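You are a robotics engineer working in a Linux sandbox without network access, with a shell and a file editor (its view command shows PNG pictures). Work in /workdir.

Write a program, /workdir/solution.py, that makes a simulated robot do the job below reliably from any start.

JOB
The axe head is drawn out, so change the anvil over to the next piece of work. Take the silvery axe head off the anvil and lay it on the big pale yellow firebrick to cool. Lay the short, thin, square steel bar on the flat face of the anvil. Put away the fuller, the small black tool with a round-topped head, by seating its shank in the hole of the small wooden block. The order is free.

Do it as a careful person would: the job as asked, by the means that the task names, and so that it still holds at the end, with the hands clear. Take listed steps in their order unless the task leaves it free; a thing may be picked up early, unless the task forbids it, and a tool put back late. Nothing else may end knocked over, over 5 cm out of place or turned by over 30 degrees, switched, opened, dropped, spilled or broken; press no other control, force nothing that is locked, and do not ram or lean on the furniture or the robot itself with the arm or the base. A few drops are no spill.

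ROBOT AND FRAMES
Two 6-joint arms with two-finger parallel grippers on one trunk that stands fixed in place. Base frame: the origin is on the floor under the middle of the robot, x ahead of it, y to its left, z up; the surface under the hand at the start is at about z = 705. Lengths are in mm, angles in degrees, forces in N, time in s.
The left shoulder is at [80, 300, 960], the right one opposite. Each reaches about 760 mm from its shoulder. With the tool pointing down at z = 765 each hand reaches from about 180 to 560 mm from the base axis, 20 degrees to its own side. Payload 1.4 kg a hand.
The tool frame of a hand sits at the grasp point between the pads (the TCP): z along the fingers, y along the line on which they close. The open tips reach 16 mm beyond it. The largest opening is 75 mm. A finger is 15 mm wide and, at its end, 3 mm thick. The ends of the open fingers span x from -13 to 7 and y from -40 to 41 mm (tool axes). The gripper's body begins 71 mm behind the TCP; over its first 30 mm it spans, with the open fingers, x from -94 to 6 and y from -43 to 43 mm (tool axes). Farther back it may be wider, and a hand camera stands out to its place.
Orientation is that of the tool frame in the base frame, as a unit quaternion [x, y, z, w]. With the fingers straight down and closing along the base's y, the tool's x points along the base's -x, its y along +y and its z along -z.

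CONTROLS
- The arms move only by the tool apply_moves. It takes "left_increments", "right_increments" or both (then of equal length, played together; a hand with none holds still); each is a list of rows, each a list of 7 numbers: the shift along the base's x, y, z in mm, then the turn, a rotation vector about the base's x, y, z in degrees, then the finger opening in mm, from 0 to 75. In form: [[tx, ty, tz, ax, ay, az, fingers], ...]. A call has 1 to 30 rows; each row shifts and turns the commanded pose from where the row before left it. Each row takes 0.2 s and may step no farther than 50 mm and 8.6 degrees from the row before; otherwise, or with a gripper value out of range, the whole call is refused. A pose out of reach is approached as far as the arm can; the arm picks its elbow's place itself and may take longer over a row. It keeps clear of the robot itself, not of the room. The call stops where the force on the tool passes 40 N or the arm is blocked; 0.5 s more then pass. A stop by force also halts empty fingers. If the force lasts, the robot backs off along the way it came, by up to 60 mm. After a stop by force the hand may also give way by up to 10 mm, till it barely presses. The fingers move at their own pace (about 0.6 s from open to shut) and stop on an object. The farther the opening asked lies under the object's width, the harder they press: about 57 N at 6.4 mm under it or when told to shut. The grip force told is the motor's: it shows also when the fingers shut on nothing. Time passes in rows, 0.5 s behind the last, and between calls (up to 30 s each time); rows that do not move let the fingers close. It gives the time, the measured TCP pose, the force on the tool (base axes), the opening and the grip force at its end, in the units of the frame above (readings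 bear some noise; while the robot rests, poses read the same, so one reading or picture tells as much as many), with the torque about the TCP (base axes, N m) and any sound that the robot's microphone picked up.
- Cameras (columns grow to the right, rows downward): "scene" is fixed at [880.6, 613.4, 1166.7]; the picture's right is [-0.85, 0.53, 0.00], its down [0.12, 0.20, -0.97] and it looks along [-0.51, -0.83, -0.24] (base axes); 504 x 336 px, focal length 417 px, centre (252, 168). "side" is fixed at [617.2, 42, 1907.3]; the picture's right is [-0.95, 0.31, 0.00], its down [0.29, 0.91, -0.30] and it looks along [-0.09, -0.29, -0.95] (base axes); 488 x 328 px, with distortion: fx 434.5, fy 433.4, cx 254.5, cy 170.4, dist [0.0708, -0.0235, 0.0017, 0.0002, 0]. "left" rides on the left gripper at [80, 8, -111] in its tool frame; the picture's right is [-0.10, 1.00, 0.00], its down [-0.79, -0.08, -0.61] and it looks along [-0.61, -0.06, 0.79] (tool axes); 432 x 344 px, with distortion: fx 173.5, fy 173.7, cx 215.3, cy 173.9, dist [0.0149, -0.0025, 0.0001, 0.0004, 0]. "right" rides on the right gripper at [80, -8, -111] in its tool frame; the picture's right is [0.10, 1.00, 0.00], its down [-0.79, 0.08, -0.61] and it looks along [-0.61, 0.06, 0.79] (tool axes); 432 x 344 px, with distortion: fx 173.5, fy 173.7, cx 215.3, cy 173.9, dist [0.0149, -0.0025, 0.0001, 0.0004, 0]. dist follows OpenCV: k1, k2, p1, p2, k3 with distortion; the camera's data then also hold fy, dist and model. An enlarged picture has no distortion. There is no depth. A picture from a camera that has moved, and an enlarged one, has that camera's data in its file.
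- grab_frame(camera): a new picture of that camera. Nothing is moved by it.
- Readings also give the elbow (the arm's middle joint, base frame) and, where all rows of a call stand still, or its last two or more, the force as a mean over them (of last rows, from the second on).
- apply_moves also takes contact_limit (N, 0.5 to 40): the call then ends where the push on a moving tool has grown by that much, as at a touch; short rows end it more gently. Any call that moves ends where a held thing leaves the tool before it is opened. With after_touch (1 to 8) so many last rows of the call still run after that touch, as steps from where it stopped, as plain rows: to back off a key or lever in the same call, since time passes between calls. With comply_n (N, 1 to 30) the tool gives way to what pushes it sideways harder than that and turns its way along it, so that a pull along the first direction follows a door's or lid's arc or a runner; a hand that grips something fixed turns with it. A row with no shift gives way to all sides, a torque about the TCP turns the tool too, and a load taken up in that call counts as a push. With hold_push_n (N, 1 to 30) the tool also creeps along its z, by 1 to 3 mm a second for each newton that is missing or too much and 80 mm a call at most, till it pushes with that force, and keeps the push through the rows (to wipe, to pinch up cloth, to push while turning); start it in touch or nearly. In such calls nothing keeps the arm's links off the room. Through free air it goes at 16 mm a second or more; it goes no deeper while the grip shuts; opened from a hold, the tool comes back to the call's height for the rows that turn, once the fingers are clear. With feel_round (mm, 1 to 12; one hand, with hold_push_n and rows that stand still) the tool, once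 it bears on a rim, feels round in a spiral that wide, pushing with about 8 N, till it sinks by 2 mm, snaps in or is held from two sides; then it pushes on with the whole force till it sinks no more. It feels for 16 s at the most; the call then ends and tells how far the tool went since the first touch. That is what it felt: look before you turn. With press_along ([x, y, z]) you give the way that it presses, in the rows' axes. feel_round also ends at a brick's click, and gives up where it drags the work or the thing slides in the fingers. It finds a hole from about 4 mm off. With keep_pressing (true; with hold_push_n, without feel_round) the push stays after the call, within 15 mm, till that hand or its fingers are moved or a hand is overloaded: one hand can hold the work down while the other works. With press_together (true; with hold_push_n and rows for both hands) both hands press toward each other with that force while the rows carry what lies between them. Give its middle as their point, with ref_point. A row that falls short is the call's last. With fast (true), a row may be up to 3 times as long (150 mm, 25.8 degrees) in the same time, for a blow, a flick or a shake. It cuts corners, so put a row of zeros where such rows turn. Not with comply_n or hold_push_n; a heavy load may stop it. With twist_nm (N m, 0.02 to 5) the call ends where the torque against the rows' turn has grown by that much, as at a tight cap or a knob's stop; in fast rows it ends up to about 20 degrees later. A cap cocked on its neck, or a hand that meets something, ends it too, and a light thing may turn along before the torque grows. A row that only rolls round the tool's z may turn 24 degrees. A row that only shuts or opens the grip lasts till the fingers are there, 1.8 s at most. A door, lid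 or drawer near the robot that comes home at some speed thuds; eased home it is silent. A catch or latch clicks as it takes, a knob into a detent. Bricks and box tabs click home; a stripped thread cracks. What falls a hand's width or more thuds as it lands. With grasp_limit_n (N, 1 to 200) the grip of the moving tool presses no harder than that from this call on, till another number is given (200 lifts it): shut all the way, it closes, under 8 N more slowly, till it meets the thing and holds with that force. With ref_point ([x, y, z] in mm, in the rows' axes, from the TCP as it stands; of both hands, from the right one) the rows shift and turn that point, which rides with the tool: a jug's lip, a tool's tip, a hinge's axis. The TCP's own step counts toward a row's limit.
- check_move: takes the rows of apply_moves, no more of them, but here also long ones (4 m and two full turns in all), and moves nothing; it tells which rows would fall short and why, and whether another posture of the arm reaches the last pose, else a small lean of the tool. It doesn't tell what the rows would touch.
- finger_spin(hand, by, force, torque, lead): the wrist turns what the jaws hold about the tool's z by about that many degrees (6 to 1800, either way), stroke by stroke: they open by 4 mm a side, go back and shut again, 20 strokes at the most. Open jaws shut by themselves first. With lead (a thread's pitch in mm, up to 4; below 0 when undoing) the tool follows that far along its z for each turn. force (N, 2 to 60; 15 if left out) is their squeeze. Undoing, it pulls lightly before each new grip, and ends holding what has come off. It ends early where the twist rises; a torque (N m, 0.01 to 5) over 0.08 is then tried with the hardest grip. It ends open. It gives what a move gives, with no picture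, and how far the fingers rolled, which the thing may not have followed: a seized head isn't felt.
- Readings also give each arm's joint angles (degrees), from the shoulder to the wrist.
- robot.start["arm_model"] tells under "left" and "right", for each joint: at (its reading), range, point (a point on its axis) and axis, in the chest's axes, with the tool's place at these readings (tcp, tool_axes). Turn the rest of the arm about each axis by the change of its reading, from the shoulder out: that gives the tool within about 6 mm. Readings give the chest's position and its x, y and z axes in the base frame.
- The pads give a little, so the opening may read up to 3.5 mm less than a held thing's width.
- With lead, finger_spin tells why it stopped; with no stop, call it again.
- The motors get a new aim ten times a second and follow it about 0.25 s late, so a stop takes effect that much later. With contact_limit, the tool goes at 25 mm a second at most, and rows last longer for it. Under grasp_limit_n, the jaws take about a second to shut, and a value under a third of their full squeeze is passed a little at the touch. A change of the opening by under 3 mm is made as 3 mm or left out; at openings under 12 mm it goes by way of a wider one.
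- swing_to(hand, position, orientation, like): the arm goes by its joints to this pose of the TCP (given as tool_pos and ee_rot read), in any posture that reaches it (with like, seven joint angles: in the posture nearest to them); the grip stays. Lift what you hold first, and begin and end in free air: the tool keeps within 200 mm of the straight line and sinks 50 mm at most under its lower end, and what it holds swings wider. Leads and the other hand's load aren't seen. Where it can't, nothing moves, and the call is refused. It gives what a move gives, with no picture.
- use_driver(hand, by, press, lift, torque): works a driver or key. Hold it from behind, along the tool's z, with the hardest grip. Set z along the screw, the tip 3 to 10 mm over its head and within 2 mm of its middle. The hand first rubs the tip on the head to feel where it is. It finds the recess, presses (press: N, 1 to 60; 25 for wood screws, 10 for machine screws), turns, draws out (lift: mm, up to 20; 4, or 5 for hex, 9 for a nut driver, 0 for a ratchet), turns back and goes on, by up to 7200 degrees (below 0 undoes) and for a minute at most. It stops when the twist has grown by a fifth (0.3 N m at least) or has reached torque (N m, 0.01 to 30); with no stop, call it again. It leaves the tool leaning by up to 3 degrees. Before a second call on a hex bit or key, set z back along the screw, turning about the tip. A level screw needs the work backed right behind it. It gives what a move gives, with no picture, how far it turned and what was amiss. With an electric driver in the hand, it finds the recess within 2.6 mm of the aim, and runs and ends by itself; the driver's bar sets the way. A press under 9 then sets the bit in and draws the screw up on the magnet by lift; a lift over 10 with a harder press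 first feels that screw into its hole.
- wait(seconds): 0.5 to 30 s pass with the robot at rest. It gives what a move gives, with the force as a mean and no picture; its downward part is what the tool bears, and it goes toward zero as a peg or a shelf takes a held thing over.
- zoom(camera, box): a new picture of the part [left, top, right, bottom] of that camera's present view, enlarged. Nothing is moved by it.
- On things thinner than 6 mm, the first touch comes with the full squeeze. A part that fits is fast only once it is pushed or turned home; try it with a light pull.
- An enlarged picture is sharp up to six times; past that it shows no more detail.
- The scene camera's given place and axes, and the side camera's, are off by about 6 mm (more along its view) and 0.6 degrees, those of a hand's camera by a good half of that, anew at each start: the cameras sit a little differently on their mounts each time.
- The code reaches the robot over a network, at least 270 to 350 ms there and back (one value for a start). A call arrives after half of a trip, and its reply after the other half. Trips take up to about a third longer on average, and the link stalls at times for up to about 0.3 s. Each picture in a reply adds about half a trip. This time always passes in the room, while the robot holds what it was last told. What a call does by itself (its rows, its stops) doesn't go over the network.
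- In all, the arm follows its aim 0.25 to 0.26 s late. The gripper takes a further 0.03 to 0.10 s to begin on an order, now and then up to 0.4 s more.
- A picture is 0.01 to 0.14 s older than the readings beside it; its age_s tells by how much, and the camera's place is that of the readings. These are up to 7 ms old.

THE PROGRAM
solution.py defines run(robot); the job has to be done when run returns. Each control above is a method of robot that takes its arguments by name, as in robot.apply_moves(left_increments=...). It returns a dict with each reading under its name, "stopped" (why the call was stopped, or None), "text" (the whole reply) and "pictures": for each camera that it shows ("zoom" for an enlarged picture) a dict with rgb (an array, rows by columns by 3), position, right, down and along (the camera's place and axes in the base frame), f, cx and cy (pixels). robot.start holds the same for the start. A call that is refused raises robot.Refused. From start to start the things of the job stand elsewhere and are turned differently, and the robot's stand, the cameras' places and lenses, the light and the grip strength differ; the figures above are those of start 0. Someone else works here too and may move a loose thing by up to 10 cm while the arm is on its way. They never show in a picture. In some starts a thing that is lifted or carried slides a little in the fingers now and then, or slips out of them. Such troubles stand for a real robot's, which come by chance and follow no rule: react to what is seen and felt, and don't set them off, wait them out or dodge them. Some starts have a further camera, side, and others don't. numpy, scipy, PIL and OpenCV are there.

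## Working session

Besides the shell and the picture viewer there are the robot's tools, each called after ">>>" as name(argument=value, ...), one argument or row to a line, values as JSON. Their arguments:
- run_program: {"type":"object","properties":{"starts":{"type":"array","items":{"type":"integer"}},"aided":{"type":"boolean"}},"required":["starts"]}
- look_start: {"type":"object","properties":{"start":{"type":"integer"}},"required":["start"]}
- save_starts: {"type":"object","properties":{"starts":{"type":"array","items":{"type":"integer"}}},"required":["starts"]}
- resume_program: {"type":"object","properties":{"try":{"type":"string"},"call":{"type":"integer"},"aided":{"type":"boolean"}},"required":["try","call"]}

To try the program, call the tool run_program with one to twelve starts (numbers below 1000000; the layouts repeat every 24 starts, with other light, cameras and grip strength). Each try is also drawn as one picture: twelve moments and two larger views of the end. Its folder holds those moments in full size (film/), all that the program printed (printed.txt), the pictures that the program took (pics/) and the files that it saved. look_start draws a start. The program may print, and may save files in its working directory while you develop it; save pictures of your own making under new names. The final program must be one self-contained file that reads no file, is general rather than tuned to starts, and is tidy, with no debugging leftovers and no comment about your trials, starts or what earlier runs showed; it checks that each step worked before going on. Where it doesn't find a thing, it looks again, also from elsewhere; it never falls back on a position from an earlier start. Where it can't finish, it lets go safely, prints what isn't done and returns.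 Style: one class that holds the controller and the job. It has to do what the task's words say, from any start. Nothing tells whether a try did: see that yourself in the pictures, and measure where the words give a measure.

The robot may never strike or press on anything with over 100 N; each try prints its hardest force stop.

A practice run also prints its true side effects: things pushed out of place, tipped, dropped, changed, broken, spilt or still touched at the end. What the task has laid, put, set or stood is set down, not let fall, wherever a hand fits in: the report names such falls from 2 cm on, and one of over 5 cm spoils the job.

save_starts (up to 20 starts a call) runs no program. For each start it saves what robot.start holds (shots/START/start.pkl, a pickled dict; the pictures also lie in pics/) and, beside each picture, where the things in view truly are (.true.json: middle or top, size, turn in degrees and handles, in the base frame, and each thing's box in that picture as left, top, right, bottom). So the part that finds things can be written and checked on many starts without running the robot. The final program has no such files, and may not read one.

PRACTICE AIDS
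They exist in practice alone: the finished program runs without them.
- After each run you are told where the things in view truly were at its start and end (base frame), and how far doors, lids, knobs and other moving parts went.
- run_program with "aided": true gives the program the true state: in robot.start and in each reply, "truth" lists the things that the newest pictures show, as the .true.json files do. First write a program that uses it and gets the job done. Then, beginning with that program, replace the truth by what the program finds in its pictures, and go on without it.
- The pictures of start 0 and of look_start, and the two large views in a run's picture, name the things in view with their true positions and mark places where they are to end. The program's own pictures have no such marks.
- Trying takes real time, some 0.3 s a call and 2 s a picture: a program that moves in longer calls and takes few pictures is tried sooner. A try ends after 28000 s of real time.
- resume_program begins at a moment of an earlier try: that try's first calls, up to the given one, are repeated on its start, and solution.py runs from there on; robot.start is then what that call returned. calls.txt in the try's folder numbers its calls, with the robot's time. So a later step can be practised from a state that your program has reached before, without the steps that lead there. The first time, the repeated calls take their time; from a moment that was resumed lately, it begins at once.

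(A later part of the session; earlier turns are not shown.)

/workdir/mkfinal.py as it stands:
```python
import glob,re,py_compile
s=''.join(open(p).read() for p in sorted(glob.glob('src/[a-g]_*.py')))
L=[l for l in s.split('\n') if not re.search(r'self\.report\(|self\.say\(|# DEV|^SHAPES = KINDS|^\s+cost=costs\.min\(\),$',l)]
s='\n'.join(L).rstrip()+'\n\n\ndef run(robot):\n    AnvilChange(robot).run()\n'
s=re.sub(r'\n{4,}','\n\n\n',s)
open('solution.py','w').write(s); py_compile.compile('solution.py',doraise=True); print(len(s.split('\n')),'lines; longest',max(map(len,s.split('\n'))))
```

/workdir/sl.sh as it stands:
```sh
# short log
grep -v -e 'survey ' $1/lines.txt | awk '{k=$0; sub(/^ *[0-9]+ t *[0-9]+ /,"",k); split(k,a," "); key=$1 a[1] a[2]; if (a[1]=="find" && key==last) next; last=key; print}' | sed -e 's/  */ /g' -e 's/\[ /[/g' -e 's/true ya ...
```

```bash
cd /workdir; for k in 76 77; do echo "== $k"; sh sl.sh runs/037_start$k 170 | grep -v -e 'miss False' -e ' goal ' -e lag -e arrive | head -120; done
```

```text
== 76
 18 t 66 find axe [708.3 -404.5 925.2] y 11 t 0 s 0.86 err [-3.7 1.5 -0.8] T -169 t 0
 18 t 66 plan right axe [719.2 -402.2 944.1] y -162 t 120 s 6.50 ch [0. -0. -0.] [-0. -0. 0.]
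 21 t 85 rec axe [713.4 -401.5 925.4] y 12 t 0 s 0.66 err [1.4 4.5 -0.6] T -169 t 0
 25 t 99 rec axe [714.4 -405. 927.6] y 12 t 0 s 0.39 err [2.4 1. 1.6] T -169 t 0
 25 t 99 grasp axe [713.7 -401.5 924.6] y 12 t 0 s 0.00 gaps [75.1, 75.1]
 31 t 111 held axe [709. -401.5 947.3] y 12 t 2 s 0.00 err [2. 1.5 -0.7] T -170 t 2 ch [0.7 0.2 0.6] [0.5 1. -0.6]
 35 t 127 rec brick [492.1 -210.3 735.3] y 45 t 0 s 0.75 err [-2.9 1.7 -1.7] T -135 t 0
 36 t 127 held axe [479.3 -223.9 870.7] y 44 t 2 s 0.00 err [1.3 4.1 0.7] T -138 t 2 ch [-0.7 -0.2 -0.5] [-0.6 -0. 0.4]
 43 t 161 laid axe [494.4 -215.7 786.7] y 46 t 7 s 0.00 gaps [29.3, 75.1]
 51 t 183 find brick [492.7 -211.1 736. ] y 45 t 0 s 1.31 err [-2.3 0.9 -1. ] T -135 t 0
 55 t 191 find axe [489.3 -221.5 779.9] y 47 t 7 s 0.57 err [-3.7 -0.5 -1.1] T -133 t 4
 59 t 213 find bar [579.5 -524. 708.6] y 135 t 0 s 0.79 err [-0.5 -1. -2.4] T -45 t 0
 59 t 213 plan right bar [551.3 -495.6 722. ] y 135 t 155 s 18.10 ch [40. -0. -0.] [0. -0. 0.]
 63 t 231 rec bar [579.9 -523.7 710. ] y 135 t 0 s 0.44 err [-0.1 -0.7 -1. ] T -45 t 0
 66 t 243 rec bar [580.5 -523.1 710.2] y 134 t 0 s 0.37 err [0.5 -0.1 -0.8] T -45 t 0
 68 t 250 grasp bar [586.1 -525.8 710.7] y 135 t 1 s 0.00 gaps [23.6, 75.1]
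 draw [-20. -20. 0.] 9.011077048377885
 78 t 276 find bar [566.2 -535.9 706.4] y 136 t 0 s 0.72 err [2.2 -0.9 -4.6] T -44 t 0
 78 t 276 plan right bar [566.2 -535.9 722. ] y 136 t 150 s 10.30 ch [0. 0. 0.] [0. 0. 0.]
 81 t 292 rec bar [565.2 -536.9 708.7] y 136 t 0 s 0.47 err [1.2 -1.9 -2.3] T -44 t 0
 85 t 306 rec bar [565. -537.4 708.9] y 135 t 0 s 0.53 err [1. -2.4 -2.1] T -44 t 0
 87 t 313 grasp bar [569. -539.2 709.7] y 136 t 1 s 0.00 gaps [24.5, 75.1]
 91 t 321 held bar [561.9 -535.1 732.3] y 135 t 1 s 0.00 err [1.9 -3.1 -1.7] T -44 t 1 ch [-0.2 -0. 0.2] [-0.1 0.7 0.3]
 miss True [0. 0.4 0.1 0.1 -0.1 -0. ]
 STOP 92 'stopped in row 7 (right hand): the held thing left the tool; the commanded pose is now the'
102 t 349 find bar [558.2 -534.1 706.7] y 136 t 1 s 0.78 err [1.2 -1.1 -4.3] T -44 t 0
102 t 349 plan right bar [558.1 -534. 722.7] y 136 t 160 s 10.11 ch [0. -0. -0.] [-0. 0. 0.]
105 t 366 rec bar [557.9 -534.4 709.1] y 136 t 1 s 0.55 err [0.9 -1.4 -1.9] T -44 t 0
108 t 378 rec bar [557.8 -534.6 709. ] y 135 t 1 s 0.54 err [0.8 -1.6 -2. ] T -44 t 0
110 t 385 grasp bar [560.6 -536.8 710.3] y 136 t 1 s 0.00 gaps [23.8, 75.1]
114 t 392 held bar [558.1 -533.7 736.3] y 135 t 1 s 0.00 err [1.1 -1.7 -1.7] T -44 t 1 ch [-0.4 0.2 0.2] [-0.2 0.4 0.6]
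 side step [0. -15. 0.]
120 t 423 held bar [353.4 44.2 808.2] y -149 t 3 s 0.00 err [1.4 1.2 1.2] T 31 t 3 ch [0.9 -0.1 0.7] [-0.7 -1.7 -0.3]
125 t 445 laid bar [355.2 47.8 712.7] y -150 t 1 s 0.00 gaps [11.2, 75.1]
132 t 461 find bar [353.5 47.8 709.3] y -149 t 1 s 0.64 err [-1.5 2.8 -1.7] T 30 t 0
132 t 461 plan right bar [353.4 47.6 723.5] y -150 t 134 s 4.76 ch [-0. 0. 0.] [0. 0. 0.]
135 t 478 rec bar [356.5 47.2 709. ] y -150 t 1 s 0.51 err [1.5 2.2 -2. ] T 30 t 0
139 t 494 rec bar [357.1 47.4 710.9] y -150 t 1 s 0.57 err [2.1 2.4 -0.1] T 30 t 0
141 t 501 grasp bar [359.5 50.6 708.4] y -150 t 2 s 0.00 gaps [24.1, 75.1]
145 t 510 held bar [355.6 49.9 742.5] y -150 t 1 s 0.00 err [0.6 1.9 1.5] T 30 t 0 ch [-0.2 -0.2 -0.8] [0.2 1.6 0.4]
149 t 526 held bar [674.3 -399. 1026. ] y 170 t 7 s 0.00 err [1.3 -2. 1. ] T -9 t 9 ch [0.8 -0.1 0.3] [0.1 1.3 0. ]
154 t 548 laid bar [678.5 -403.4 931.4] y 170 t 5 s 0.00 gaps [11.2, 75.1]
161 t 565 find bar [678.7 -403.4 923.7] y 171 t 0 s 0.61 err [0.7 0.6 -2.3] T -9 t 0
FORCED bar
161 t 565 plan right bar [678.7 -403.4 939.1] y 171 t 125 s 4.14 ch [0. -0. -0.] [-0. -0. 0.]
164 t 580 rec bar [678.6 -403.5 923.6] y 171 t 0 s 0.69 err [0.6 0.5 -2.4] T -9 t 0
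167 t 591 rec bar [678.3 -403.3 925.9] y 171 t 0 s 0.39 err [0.3 0.7 -0.1] T -9 t 0
169 t 599 grasp bar [680.7 -404.5 920.4] y 171 t 1 s 0.00 gaps [24.1, 75.1]
173 t 607 held bar [679.3 -405. 947.9] y 171 t 0 s 0.00 err [0.3 -1. -1.1] T -9 t 1 ch [0.1 0. -0.2] [0.2 0.2 0.1]
175 t 611 held bar [673.8 -402.9 1009.3] y 171 t 1 s 0.00 err [0.8 1.1 -1.7] T -9 t 1 ch [0.1 -0. -0.2] [0. -0.1 -0. ]
181 t 638 laid bar [674.5 -402.1 925.2] y 171 t 1 s 0.00 gaps [11.5, 75.1]
188 t 654 find bar [674.3 -401.8 923.6] y 171 t 0 s 0.60 err [1.3 1.2 -2.4] T -9 t 0
192 t 666 find fuller [535.5 15.3 739.3] y 0 t 0 s 0.90 err [-1.5 1.3 -0.7] T -90 t 0
192 t 666 plan right fuller [535.4 35.7 730. ] y -90 t 145 s 6.76 ch [-0. 0. -0.] [0. 0. -0.]
195 t 690 rec fuller [536.1 14.4 741.5] y 0 t 0 s 0.89 err [-0.9 0.4 1.5] T -90 t 0
198 t 702 rec fuller [536.9 14.6 740.7] y -0 t 0 s 0.88 err [-0.1 0.6 0.7] T -90 t 0
198 t 702 grasp fuller [536.5 14.8 744.1] y 0 t 0 s 0.00 gaps [75.1, 75.1]
202 t 710 held fuller [532.7 13.3 767.6] y 0 t 1 s 0.00 err [-0.3 1.3 1.6] T -90 t 1 ch [-0.4 0.2 0.2] [-0.3 -0.2 0.2]
 miss True [0.5 0.2 0.1 -0. 0. 0.1]
 STOP 203 'stopped in row 15 (right hand): the held thing left the tool; the commanded pose is now th'
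214 t 743 find fuller [534.9 -43.1 727. ] y -12 t 121 s 0.70 err [-1.1 0.9 -2. ] T 78 t 121
214 t 743 plan right fuller [542.5 -60. 694.7] y -102 t 166 s 21.21 ch [-4.5 7.7 -4.7] [-0. 7.3 11.9]
217 t 782 rec fuller [536.1 -43.3 727.7] y -12 t 121 s 0.61 err [0.1 0.7 -1.3] T 78 t 121
220 t 793 rec fuller [536. -42.3 728.1] y -12 t 121 s 0.59 err [-0. 1.7 -0.9] T 78 t 121
220 t 793 grasp fuller [537.4 -42.6 730.4] y -12 t 122 s 0.00 gaps [74.9, 75.1]
 draw [-40. 40. 0.] 1.715479080269025
230 t 829 find fuller [505.9 -15.4 726.9] y -9 t 121 s 0.88 err [-1.1 0.6 -2.1] T 82 t 121
230 t 829 plan right fuller [504.4 -25.3 690.4] y -99 t 169 s 15.42 ch [-0. 0. -0.] [-0. 0. 0.]
233 t 868 rec fuller [505.8 -15.1 729.2] y -9 t 121 s 0.53 err [-1.2 0.9 0.2] T 82 t 121
236 t 879 rec fuller [506.6 -15.2 729.2] y -9 t 121 s 0.62 err [-0.4 0.8 0.2] T 82 t 121
236 t 879 grasp fuller [505.2 -17.3 726.2] y -9 t 121 s 0.00 gaps [74.9, 75.1]
240 t 887 held fuller [501.1 -19.1 751.8] y -9 t 120 s 0.00 err [0.1 0.9 0.8] T 83 t 120 ch [-0.3 0.3 0.7] [-0.2 0.4 0.3]
243 t 897 held fuller [399.4 -6.6 806.1] y -120 t 96 s 0.00 err [-0.6 0.4 3.1] T -48 t 91 ch [-0.8 0.2 3.1] [-0.1 -2.6 0.2]
248 t 917 laid fuller [399.7 -3.7 727.2] y -120 t 93 s 0.00 gaps [43.7, 75.1]
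255 t 934 find fuller [397. -3.9 727.2] y -121 t 93 s 0.77 err [-2. 0.1 2.2] T -29 t 90
255 t 934 plan right fuller [396.8 -3.8 703.1] y -31 t 142 s 8.16 ch [-0. 0. -0.] [-0. 0. 0.]
258 t 961 rec fuller [398.5 -4. 725.4] y -119 t 93 s 0.50 err [-0.5 -0. 0.4] T -29 t 90
261 t 973 rec fuller [398.3 -3.4 725.7] y -119 t 93 s 0.51 err [-0.7 0.6 0.7] T -29 t 90
261 t 973 grasp fuller [399.6 -3.5 727. ] y -119 t 93 s 0.00 gaps [74.9, 75.1]
265 t 982 held fuller [398.9 -3.1 755.5] y -119 t 92 s 0.00 err [-0.1 0.9 2.5] T -118 t 90 ch [1.4 0.1 -0.8] [-0.1 -1.4 0.3]
269 t1000 rec block [458.6 -461.4 724.8] y -135 t 0 s 0.57
270 t1000 held fuller [458.1 -457.9 846.6] y 46 t 1 s 0.00 err [-2.9 2.1 -1.4] T -44 t 6 ch [0.7 0.1 1. ] [0. -0.3 -0.4]
280 t1018 held fuller [455.6 -458.8 793.6] y 45 t 3 s 0.00 err [-2.4 2.2 -3.4] T -45 t 5 ch [-1.3 -0. 2.1] [0.1 2.9 0.1]
280 t1018 rec block [459.4 -460.2 725.5] y -135 t 0 s 0.80
 end [-5.8 0.4 10.8]
282 t1024 held fuller [456.2 -458.7 788.3] y 45 t 0 s 0.00 err [-1.8 1.3 -2.7] T -45 t 8 ch [0.1 0.6 0.7] [-0.2 0. -0.5]
282 t1024 rec block [459.2 -460.1 725.8] y -135 t 0 s 0.81
 end [-3.5 0.1 5.1]
 depth [5.2 -1.9 -2.1]
287 t1044 held fuller [460.9 -463.7 787. ] y 44 t 2 s 0.00 err [-1.1 0.3 -3. ] T -46 t 10 ch [-0.6 -0.4 0.1] [-0.2 -0.2 0.2]
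287 t1044 rec block [458.9 -460.4 726.3] y -135 t 0 s 0.86
 end [4. -2.7 3.4]
293 t1070 held fuller [451.2 -457.5 788. ] y 45 t 2 s 0.00 err [-1.8 1.5 -2. ] T -45 t 8 ch [1.2 -0.6 -1.4] [-0.2 -1.8 0.2]
293 t1070 rec block [458.8 -460.4 726.1] y -135 t 0 s 0.84
 end [-7.1 -0.4 4.5]
 depth [6.2 -1.8 -1.6]
298 t1090 held fuller [462.7 -464.3 789.3] y 44 t 3 s 0.00 err [-2.3 1.7 -1.7] T -46 t 8 ch [-0.2 0.7 -0.7] [0.5 -0.5 -0.2]
298 t1090 rec block [458.8 -460.3 726.3] y -135 t 0 s 0.80
 end [6.6 -3.2 5.7]
300 t1097 held fuller [455.9 -457.6 789.3] y 45 t 0 s 0.00 err [-2.1 1.4 -1.7] T -45 t 6 ch [-0.3 -0.6 0.8] [-0.2 0.2 0.3]
300 t1097 rec block [458.6 -460.5 726.1] y -135 t 0 s 0.80
 end [-3.7 1.8 5.8]
 depth [6.3 -1.3 -1.1]
305 t1117 held fuller [462.6 -464.5 789.4] y 44 t 3 s 0.00 err [-2.4 1.5 -1.6] T -46 t 8 ch [0.3 0.8 -1.1] [0.1 -1.1 -0.5]
305 t1117 rec block [458.5 -460.4 726.2] y -135 t 0 s 0.80
 end [7. -3.3 5.9]
311 t1144 held fuller [454.2 -460.9 788.9] y 45 t 1 s 0.00 err [-1.8 1.1 -1.1] T -45 t 5 ch [0.2 -0.8 0.4] [-0.3 -0.1 0.4]
311 t1144 rec block [458.5 -460.5 726. ] y -135 t 0 s 0.83
 end [-3.7 -1.7 5.4]
 depth [9.4 -2.5 3. ]
315 t1162 held fuller [465.7 -467.1 791. ] y 44 t 5 s 0.00 err [0.7 0.9 0. ] T -46 t 5 ch [2. 0.5 2.2] [0.3 -2.5 -0.1]
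315 t1162 rec block [459.2 -459.6 726.2] y -135 t 0 s 0.71
 end [11.9 -5.9 7.6]
317 t1170 held fuller [453.4 -453.4 789.3] y 45 t 1 s 0.00 err [0.4 -0.4 0.3] T -45 t 1 ch [0.8 -0.3 0.2] [-0.2 0.7 0.1]
317 t1170 rec block [458.8 -459.9 726. ] y -135 t 0 s 0.78
 end [-7.8 4.2 5.9]
320 t1181 held fuller [453.5 -453.7 789.4] y 45 t 1 s 0.00 err [-0.5 0.3 3.4] T -45 t 1 ch [0.6 0.2 -0.6] [0.1 -0.6 -0.1]
320 t1181 rec block [458.9 -459.6 725.9] y -135 t 0 s 0.76
 end [-7. 3. 6.1]
 depth [11.6 3.3 4.8]
== 77
 18 t 65 find axe [749.4 -374.3 919.6] y 11 t 0 s 0.83 err [1.4 -4.3 -6.4] T -169 t 0
 18 t 65 plan right axe [763. -371.1 934.7] y -162 t 115 s 6.69 ch [-0. 0. 0.] [-0. -0. 0.]
 21 t 83 rec axe [749.4 -370.7 923.1] y 12 t 0 s 0.67 err [1.4 -0.7 -2.9] T -169 t 0
 25 t 97 rec axe [748.9 -370.6 925.7] y 12 t 0 s 0.28 err [0.9 -0.6 -0.3] T -169 t 0
 25 t 97 grasp axe [749.2 -370.3 922.6] y 12 t 0 s 0.00 gaps [74.9, 74.9]
 29 t 107 held axe [745.5 -369. 953.4] y 12 t 3 s 0.00 err [2.5 -0. -1.6] T -169 t 2 ch [1.1 -0.1 0.7] [0.2 1.4 0. ]
 32 t 122 rec brick [528.8 -176.4 733.3] y 44 t 0 s 0.69 err [-1.2 0.6 -3.7] T -135 t 0
 33 t 122 held axe [509.7 -198.1 861.5] y 43 t 2 s 0.00 err [3.7 2.9 -1.5] T -138 t 3 ch [-0.3 -0. -0.2] [0.2 -0.1 -0.1]
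 39 t 153 laid axe [518.1 -190.1 779. ] y 45 t 5 s 0.00 gaps [30.8, 74.9]
 47 t 176 find brick [528.3 -177.8 733.3] y 44 t 0 s 0.99 err [-1.7 -0.8 -3.7] T -135 t 0
 51 t 184 find axe [511.7 -194.3 777.7] y 44 t 5 s 0.62 err [-3.3 -2.3 -3.3] T -136 t 4
 55 t 208 find bar [608.1 -489.6 709.2] y 134 t 0 s 0.75 err [-6.9 -1.6 -1.8] T -45 t 0
 55 t 208 plan right bar [608.1 -489.6 722. ] y 134 t 150 s 10.56 ch [-0. 0. -0.] [0. 0. 0.]
 59 t 225 rec bar [605.3 -485. 698.9] y 134 t 0 s 0.46 err [-9.7 3. -12.1] T -45 t 0
 63 t 239 rec bar [607.6 -482.2 698.6] y 134 t 0 s 0.11 err [-53.4 32.8 -12.4] T -44 t 0
 70 t 257 find bar [655.1 -518.7 707.7] y 135 t 0 s 0.83 err [-5.9 -3.7 -3.3] T -44 t 0
 70 t 257 plan right bar [653.4 -520.4 727.1] y 126 t 143 s 18.15 ch [0. -0. 5.4] [-13. 0. 0.]
 73 t 273 rec bar [654.8 -512.8 697.2] y 136 t 0 s 0.54 err [-6.2 2.2 -13.8] T -44 t 0
 77 t 288 rec bar [655.8 -512.9 701.1] y 136 t 0 s 0.37 err [-5.2 2.1 -9.9] T -44 t 0
 79 t 296 grasp bar [659. -514.3 707.1] y 136 t 1 s 0.00 gaps [24.1, 74.9]
 draw [0. -20. 0.] 17.237152696435707
 90 t 328 find bar [657.2 -530.5 706.7] y 136 t 0 s 0.95 err [-4.8 -3.5 -4.3] T -43 t 0
 90 t 328 plan right bar [684.4 -560. 727.1] y 121 t 129 s 19.55 ch [-40. -0. 5.4] [-13. -0. 0.]
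 93 t 346 rec bar [659.1 -527.8 700. ] y 137 t 0 s 0.62 err [-2.9 -0.8 -11. ] T -43 t 0
 97 t 363 rec bar [660.9 -525.7 704.6] y 136 t 0 s 0.65 err [-1.1 1.3 -6.4] T -43 t 0
 99 t 370 grasp bar [664.6 -530.5 704.2] y 137 t 1 s 0.00 gaps [24.1, 74.9]
 draw [-20. 0. 0.] 10.207688969278983
111 t 406 find bar [646.4 -522.4 707.8] y 137 t 0 s 0.90 err [-5.6 -2.4 -3.2] T -42 t 0
111 t 406 plan right bar [644.2 -523.4 727.2] y 100 t 129 s 19.75 ch [0. -0. 5.4] [-12.9 2.5 -21.9]
114 t 424 rec bar [649.2 -525.7 708. ] y 137 t 0 s 1.03 err [-2.8 -5.7 -3. ] T -42 t 0
118 t 439 rec bar [649.4 -526.8 709.2] y 138 t 0 s 0.97 err [-2.6 -6.8 -1.8] T -42 t 0
120 t 446 grasp bar [654.3 -528.3 705.7] y 137 t 1 s 0.00 gaps [24.1, 74.9]
 draw [-40. 40. 0.] 6.864914812600773
131 t 484 find bar [613.6 -487.4 707.9] y 115 t 0 s 0.98 err [-4.4 -2.4 -3.1] T -64 t 0
131 t 484 plan right bar [613.6 -487.4 722.1] y 115 t 130 s 6.26 ch [0. -0. -0.] [-0. -0. -0.]
134 t 500 rec bar [615. -486.9 705.6] y 116 t 0 s 0.46 err [-3. -1.9 -5.4] T -64 t 0
137 t 513 rec bar [615.3 -487.6 710.1] y 116 t 0 s 0.74 err [-2.7 -2.6 -0.9] T -64 t 0
139 t 520 grasp bar [618.6 -489.6 707.8] y 115 t 1 s 0.00 gaps [24.1, 74.9]
143 t 528 held bar [618.6 -488.5 737.4] y 116 t 1 s 0.00 err [-1.4 -4.5 -0.6] T -64 t 0 ch [-0.4 -0.1 2. ] [-0.6 1.4 -0.5]
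146 t 539 held bar [715.3 -374.2 1015.6] y 169 t 7 s 0.00 err [2.3 -0.2 -3.4] T -11 t 8 ch [0.8 -0.5 2.4] [0.2 -0.6 0.1]
151 t 562 laid bar [719.6 -373.3 926.1] y 170 t 6 s 0.00 gaps [11.2, 74.9]
158 t 578 find bar [722. -372.9 921. ] y 169 t 0 s 0.66 err [4. -2.9 -5. ] T -10 t 0
162 t 591 find fuller [573. 48.9 737.5] y -0 t 0 s 0.90 err [0. -0.1 -2.5] T -90 t 0
162 t 591 plan right fuller [595.8 48.8 721.9] y 180 t 140 s 7.63 ch [-0. -0. 0.] [-0. 0. -0.]
165 t 612 rec fuller [576.5 46.7 739.1] y -1 t 0 s 0.96 err [3.5 -2.3 -0.9] T -90 t 0
169 t 627 rec fuller [576.9 47.3 739.2] y -1 t 0 s 0.71 err [3.9 -1.7 -0.8] T -90 t 0
169 t 627 grasp fuller [576.4 46.5 739.2] y -1 t 0 s 0.00 gaps [74.9, 74.9]
173 t 635 held fuller [578. 44.4 763.4] y -1 t 0 s 0.00 err [6. -3.6 0.4] T -90 t 0 ch [-0.2 -0.3 -0.3] [-0.2 0.5 0.2]
 miss True [0. -0.1 0. -0.1 -0. 0.1]
 STOP 174 'stopped in row 13 (right hand): the held thing left the tool; the commanded pose is now th'
184 t 665 find fuller [559.2 119.7 726.5] y 174 t 121 s 0.75 err [0.2 -0.3 -2.5] T 85 t 121
184 t 665 plan left fuller [559.1 118.1 695.6] y 84 t 144 s 15.96 ch [-0. -0. -0.] [0. 0. 0.]
213 t 757 rec fuller [557.6 118.8 731.3] y 175 t 121 s 0.52 err [-1.4 -1.2 2.3] T 85 t 121
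218 t 770 rec fuller [558.2 119.5 730. ] y 175 t 121 s 0.70 err [-0.8 -0.5 1. ] T 85 t 121
218 t 770 grasp fuller [556.5 117.8 731.1] y 175 t 121 s 0.00 gaps [74.9, 74.9]
229 t 787 held fuller [552.2 120. 754.6] y 175 t 121 s 0.00 err [0.2 -1. 2.6] T 83 t 121 ch [-1.3 -0.6 -1.2] [0.2 0.7 -0.5]
 miss True [-0.2 1.8 -2.6 -0.3 0.4 -0.2]
 STOP 230 'stopped in row 11 (left hand): the held thing left the tool; the commanded pose is now the'
240 t 816 find fuller [528.4 90.1 728.5] y 179 t 121 s 0.79 err [-3.6 -0.9 -0.5] T 88 t 121
240 t 816 plan left fuller [528.4 88.5 695.6] y 89 t 144 s 13.21 ch [0. -0. 0.] [-0. -0. 0.]
250 t 864 rec fuller [530.7 89.1 730.6] y 179 t 121 s 0.61 err [-1.3 -1.9 1.6] T 88 t 121
260 t 884 rec fuller [531.1 89.4 729.4] y 179 t 121 s 0.73 err [-0.9 -1.6 0.4] T 88 t 121
260 t 884 grasp fuller [530.5 88.8 731. ] y 179 t 122 s 0.00 gaps [74.9, 74.5]
271 t 900 held fuller [527.2 88.7 755.6] y 179 t 120 s 0.00 err [0.2 -3.3 2.6] T 87 t 120 ch [-1.6 -0.2 -0.9] [0.4 1. -0.1]
274 t 909 held fuller [358. -121.7 815.8] y -150 t 92 s 0.00 err [-1. -1.7 1.8] T 132 t 93 ch [3.5 -1.1 2.9] [-0.2 1.9 -0.2]
279 t 930 laid fuller [361.3 -128.5 727.6] y -150 t 95 s 0.00 gaps [74.9, 43.8]
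287 t 953 find fuller [361.9 -128.3 728.4] y -152 t 95 s 0.90 err [-2.1 -0.3 3.4] T 120 t 90
287 t 953 plan right fuller [362.7 -129.8 697.8] y -62 t 145 s 7.87 ch [0. 0. -0.] [0. -0. -0.]
290 t 991 rec fuller [364.7 -127.6 728.4] y -151 t 95 s 0.57 err [0.7 0.4 3.4] T 120 t 90
300 t1012 rec fuller [365.9 -127.3 728.6] y -151 t 95 s 0.50 err [1.9 0.7 3.6] T 120 t 90
300 t1012 grasp fuller [365. -126.4 730.6] y -151 t 94 s 0.00 gaps [74.9, 74.9]
304 t1020 held fuller [365.8 -126.6 760. ] y -151 t 93 s 0.00 err [1.8 1.4 5. ] T 60 t 90 ch [0.4 -0.6 -1. ] [-0.2 -1.5 0.1]
308 t1037 rec block [492.6 -428.5 724.9] y -136 t 0 s 0.58
309 t1037 held fuller [493.3 -424.8 840.2] y 45 t 1 s 0.00 err [-3.7 -0.8 -3.8] T 136 t 7 ch [-0.5 0.1 2.5] [0. 1.5 -0.1]
312 t1047 held fuller [489.2 -426.8 792.5] y 45 t 2 s 0.00 err [-2.8 -0.8 -3.5] T 135 t 8 ch [-0.5 -0.1 1.5] [-0.1 1.2 -0. ]
312 t1047 rec block [493.8 -427.8 725.5] y -136 t 0 s 0.81
 end [-5.6 0. 9.6]
316 t1063 held fuller [490.1 -426.6 788.7] y 44 t 1 s 0.00 err [-1.9 -0.6 -3.3] T 135 t 10 ch [0.2 -0.2 -0.5] [-0.1 -1.2 -0.1]
316 t1063 rec block [494.1 -427.7 725.7] y -135 t 0 s 0.89
 end [-3.5 -0.5 5.6]
 depth [4.1 -2.1 -2.9]
320 t1081 held fuller [498. -430.4 789.1] y 44 t 3 s 0.00 err [-3. -0.4 -2.9] T 134 t 11 ch [-0.1 0.3 -1.1] [0.2 -0.7 -0.1]
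320 t1081 rec block [493.8 -427.9 726.3] y -135 t 0 s 0.84
 end [6.3 -2.1 5.5]
325 t1103 held fuller [489.1 -426.6 789.5] y 45 t 1 s 0.00 err [-1.9 -0.6 -2.5] T 135 t 7 ch [-0.1 -0.2 0.8] [-0. -0.7 0. ]
325 t1103 rec block [493.9 -427.6 725.7] y -135 t 0 s 0.80
 end [-4.5 -0.6 6.5]
 depth [4.7 -1.2 -2. ]
329 t1122 held fuller [499.3 -431.7 791.7] y 44 t 3 s 0.00 err [-1.7 -1.7 -2.3] T 135 t 9 ch [-0.3 0.5 0.2] [0.3 -0.6 -0.1]
329 t1122 rec block [493.8 -427.7 726.2] y -135 t 0 s 0.76
 end [8. -3.1 8.2]
334 t1143 held fuller [490.5 -425.4 789.8] y 45 t 1 s 0.00 err [-1.5 -2.4 -2.2] T 136 t 6 ch [-0.4 -0.4 -0.1] [-0.1 -1.1 0.1]
334 t1143 rec block [493.6 -427.8 725.7] y -135 t 0 s 0.80
 end [-3. 1.1 6.7]
 depth [4.8 -0.4 -1.3]
338 t1161 held fuller [497.2 -429.6 789.2] y 44 t 3 s 0.00 err [-0.8 -1.6 -1.8] T 135 t 7 ch [-0.1 0.5 -0.4] [0.3 -0.4 -0.1]
338 t1161 rec block [494.2 -427.4 726.1] y -135 t 0 s 0.82
 end [4.9 -2.1 5.7]
344 t1187 held fuller [489.7 -427.5 789.7] y 45 t 2 s 0.00 err [-2.3 -1.5 -1.3] T 136 t 5 ch [-0. 0.2 -0.8] [0.1 -1.7 0.2]
344 t1187 rec block [493.8 -427.7 725.6] y -135 t 0 s 0.78
 end [-3.2 -1.5 6.7]
 depth [5.9 -2.1 -0.5]
348 t1205 held fuller [498.5 -432.8 791.5] y 44 t 5 s 0.00 err [-1.5 -1.8 -0.5] T 136 t 6 ch [0.3 -0.4 -0.8] [-0.2 -2.3 0.3]
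348 t1205 rec block [493.9 -428. 726. ] y -135 t 0 s 0.65
 end [8.6 -4.3 8.3]
352 t1222 held fuller [488.1 -422.5 790.7] y 45 t 1 s 0.00 err [-1.9 -2.5 -0.3] T 136 t 1 ch [-0.4 0.2 -0.8] [0.2 -1.3 0. ]
352 t1222 rec block [493.7 -428.5 725.6] y -135 t 0 s 0.72
 end [-6.4 3.7 7.7]
 depth [1.7 3.5 0.9]
357 t1242 held fuller [494.6 -425.6 789.4] y 44 t 1 s 0.00 err [-1.4 -2.6 0.4] T 136 t 1 ch [-0.5 -0.5 0.3] [-0.2 0.5 0.1]
357 t1242 rec block [493.9 -428.7 726.1] y -135 t 0 s 0.69
 end [0.1 2.6 5.9]
362 t1263 held fuller [486.4 -429.4 789.6] y 44 t 1 s 0.00 err [-1.6 -2.4 0.6] T 136 t 1 ch [0.4 0.3 -0.2] [0.2 -0.5 -0.2]
362 t1263 rec block [494.2 -428.2 725.2] y -135 t 0 s 0.69
 end [-6.9 -3.8 7. ]
 depth [9.4 -4.9 1.5]
367 t1282 held fuller [501.2 -436.7 788.6] y 44 t 1 s 0.00 err [-0.8 -3.7 -0.4] T 135 t 2 ch [-0. -0.1 1.9] [-0.1 2.1 0. ]
369 t1286 rec block [494.7 -427.3 724.8] y -135 t 0 s 0.68
370 t1286 held fuller [495.8 -430.1 827.2] y 44 t 6 s 0.00 err [-0.2 -1.1 -1.8] T 136 t 2 ch [2.6 -0.4 4.3] [0.1 5.8 0.2]
373 t1296 held fuller [491.2 -426.6 794.2] y 45 t 1 s 0.00 err [-0.8 -2.6 -2.8] T 136 t 7 ch [-0.1 0.7 -0.1] [0.1 -0.3 -0.4]
```

```bash
cd /workdir; python mkfinal.py; grep -n -e 'report(' -e 'say(' -e DEV -e truth -e 'open(' -e pickle solution.py; cp solution.py final_v3.py; wc solution.py
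```

```text
1492 lines; longest 131
 1491 10052 81146 solution.py
```

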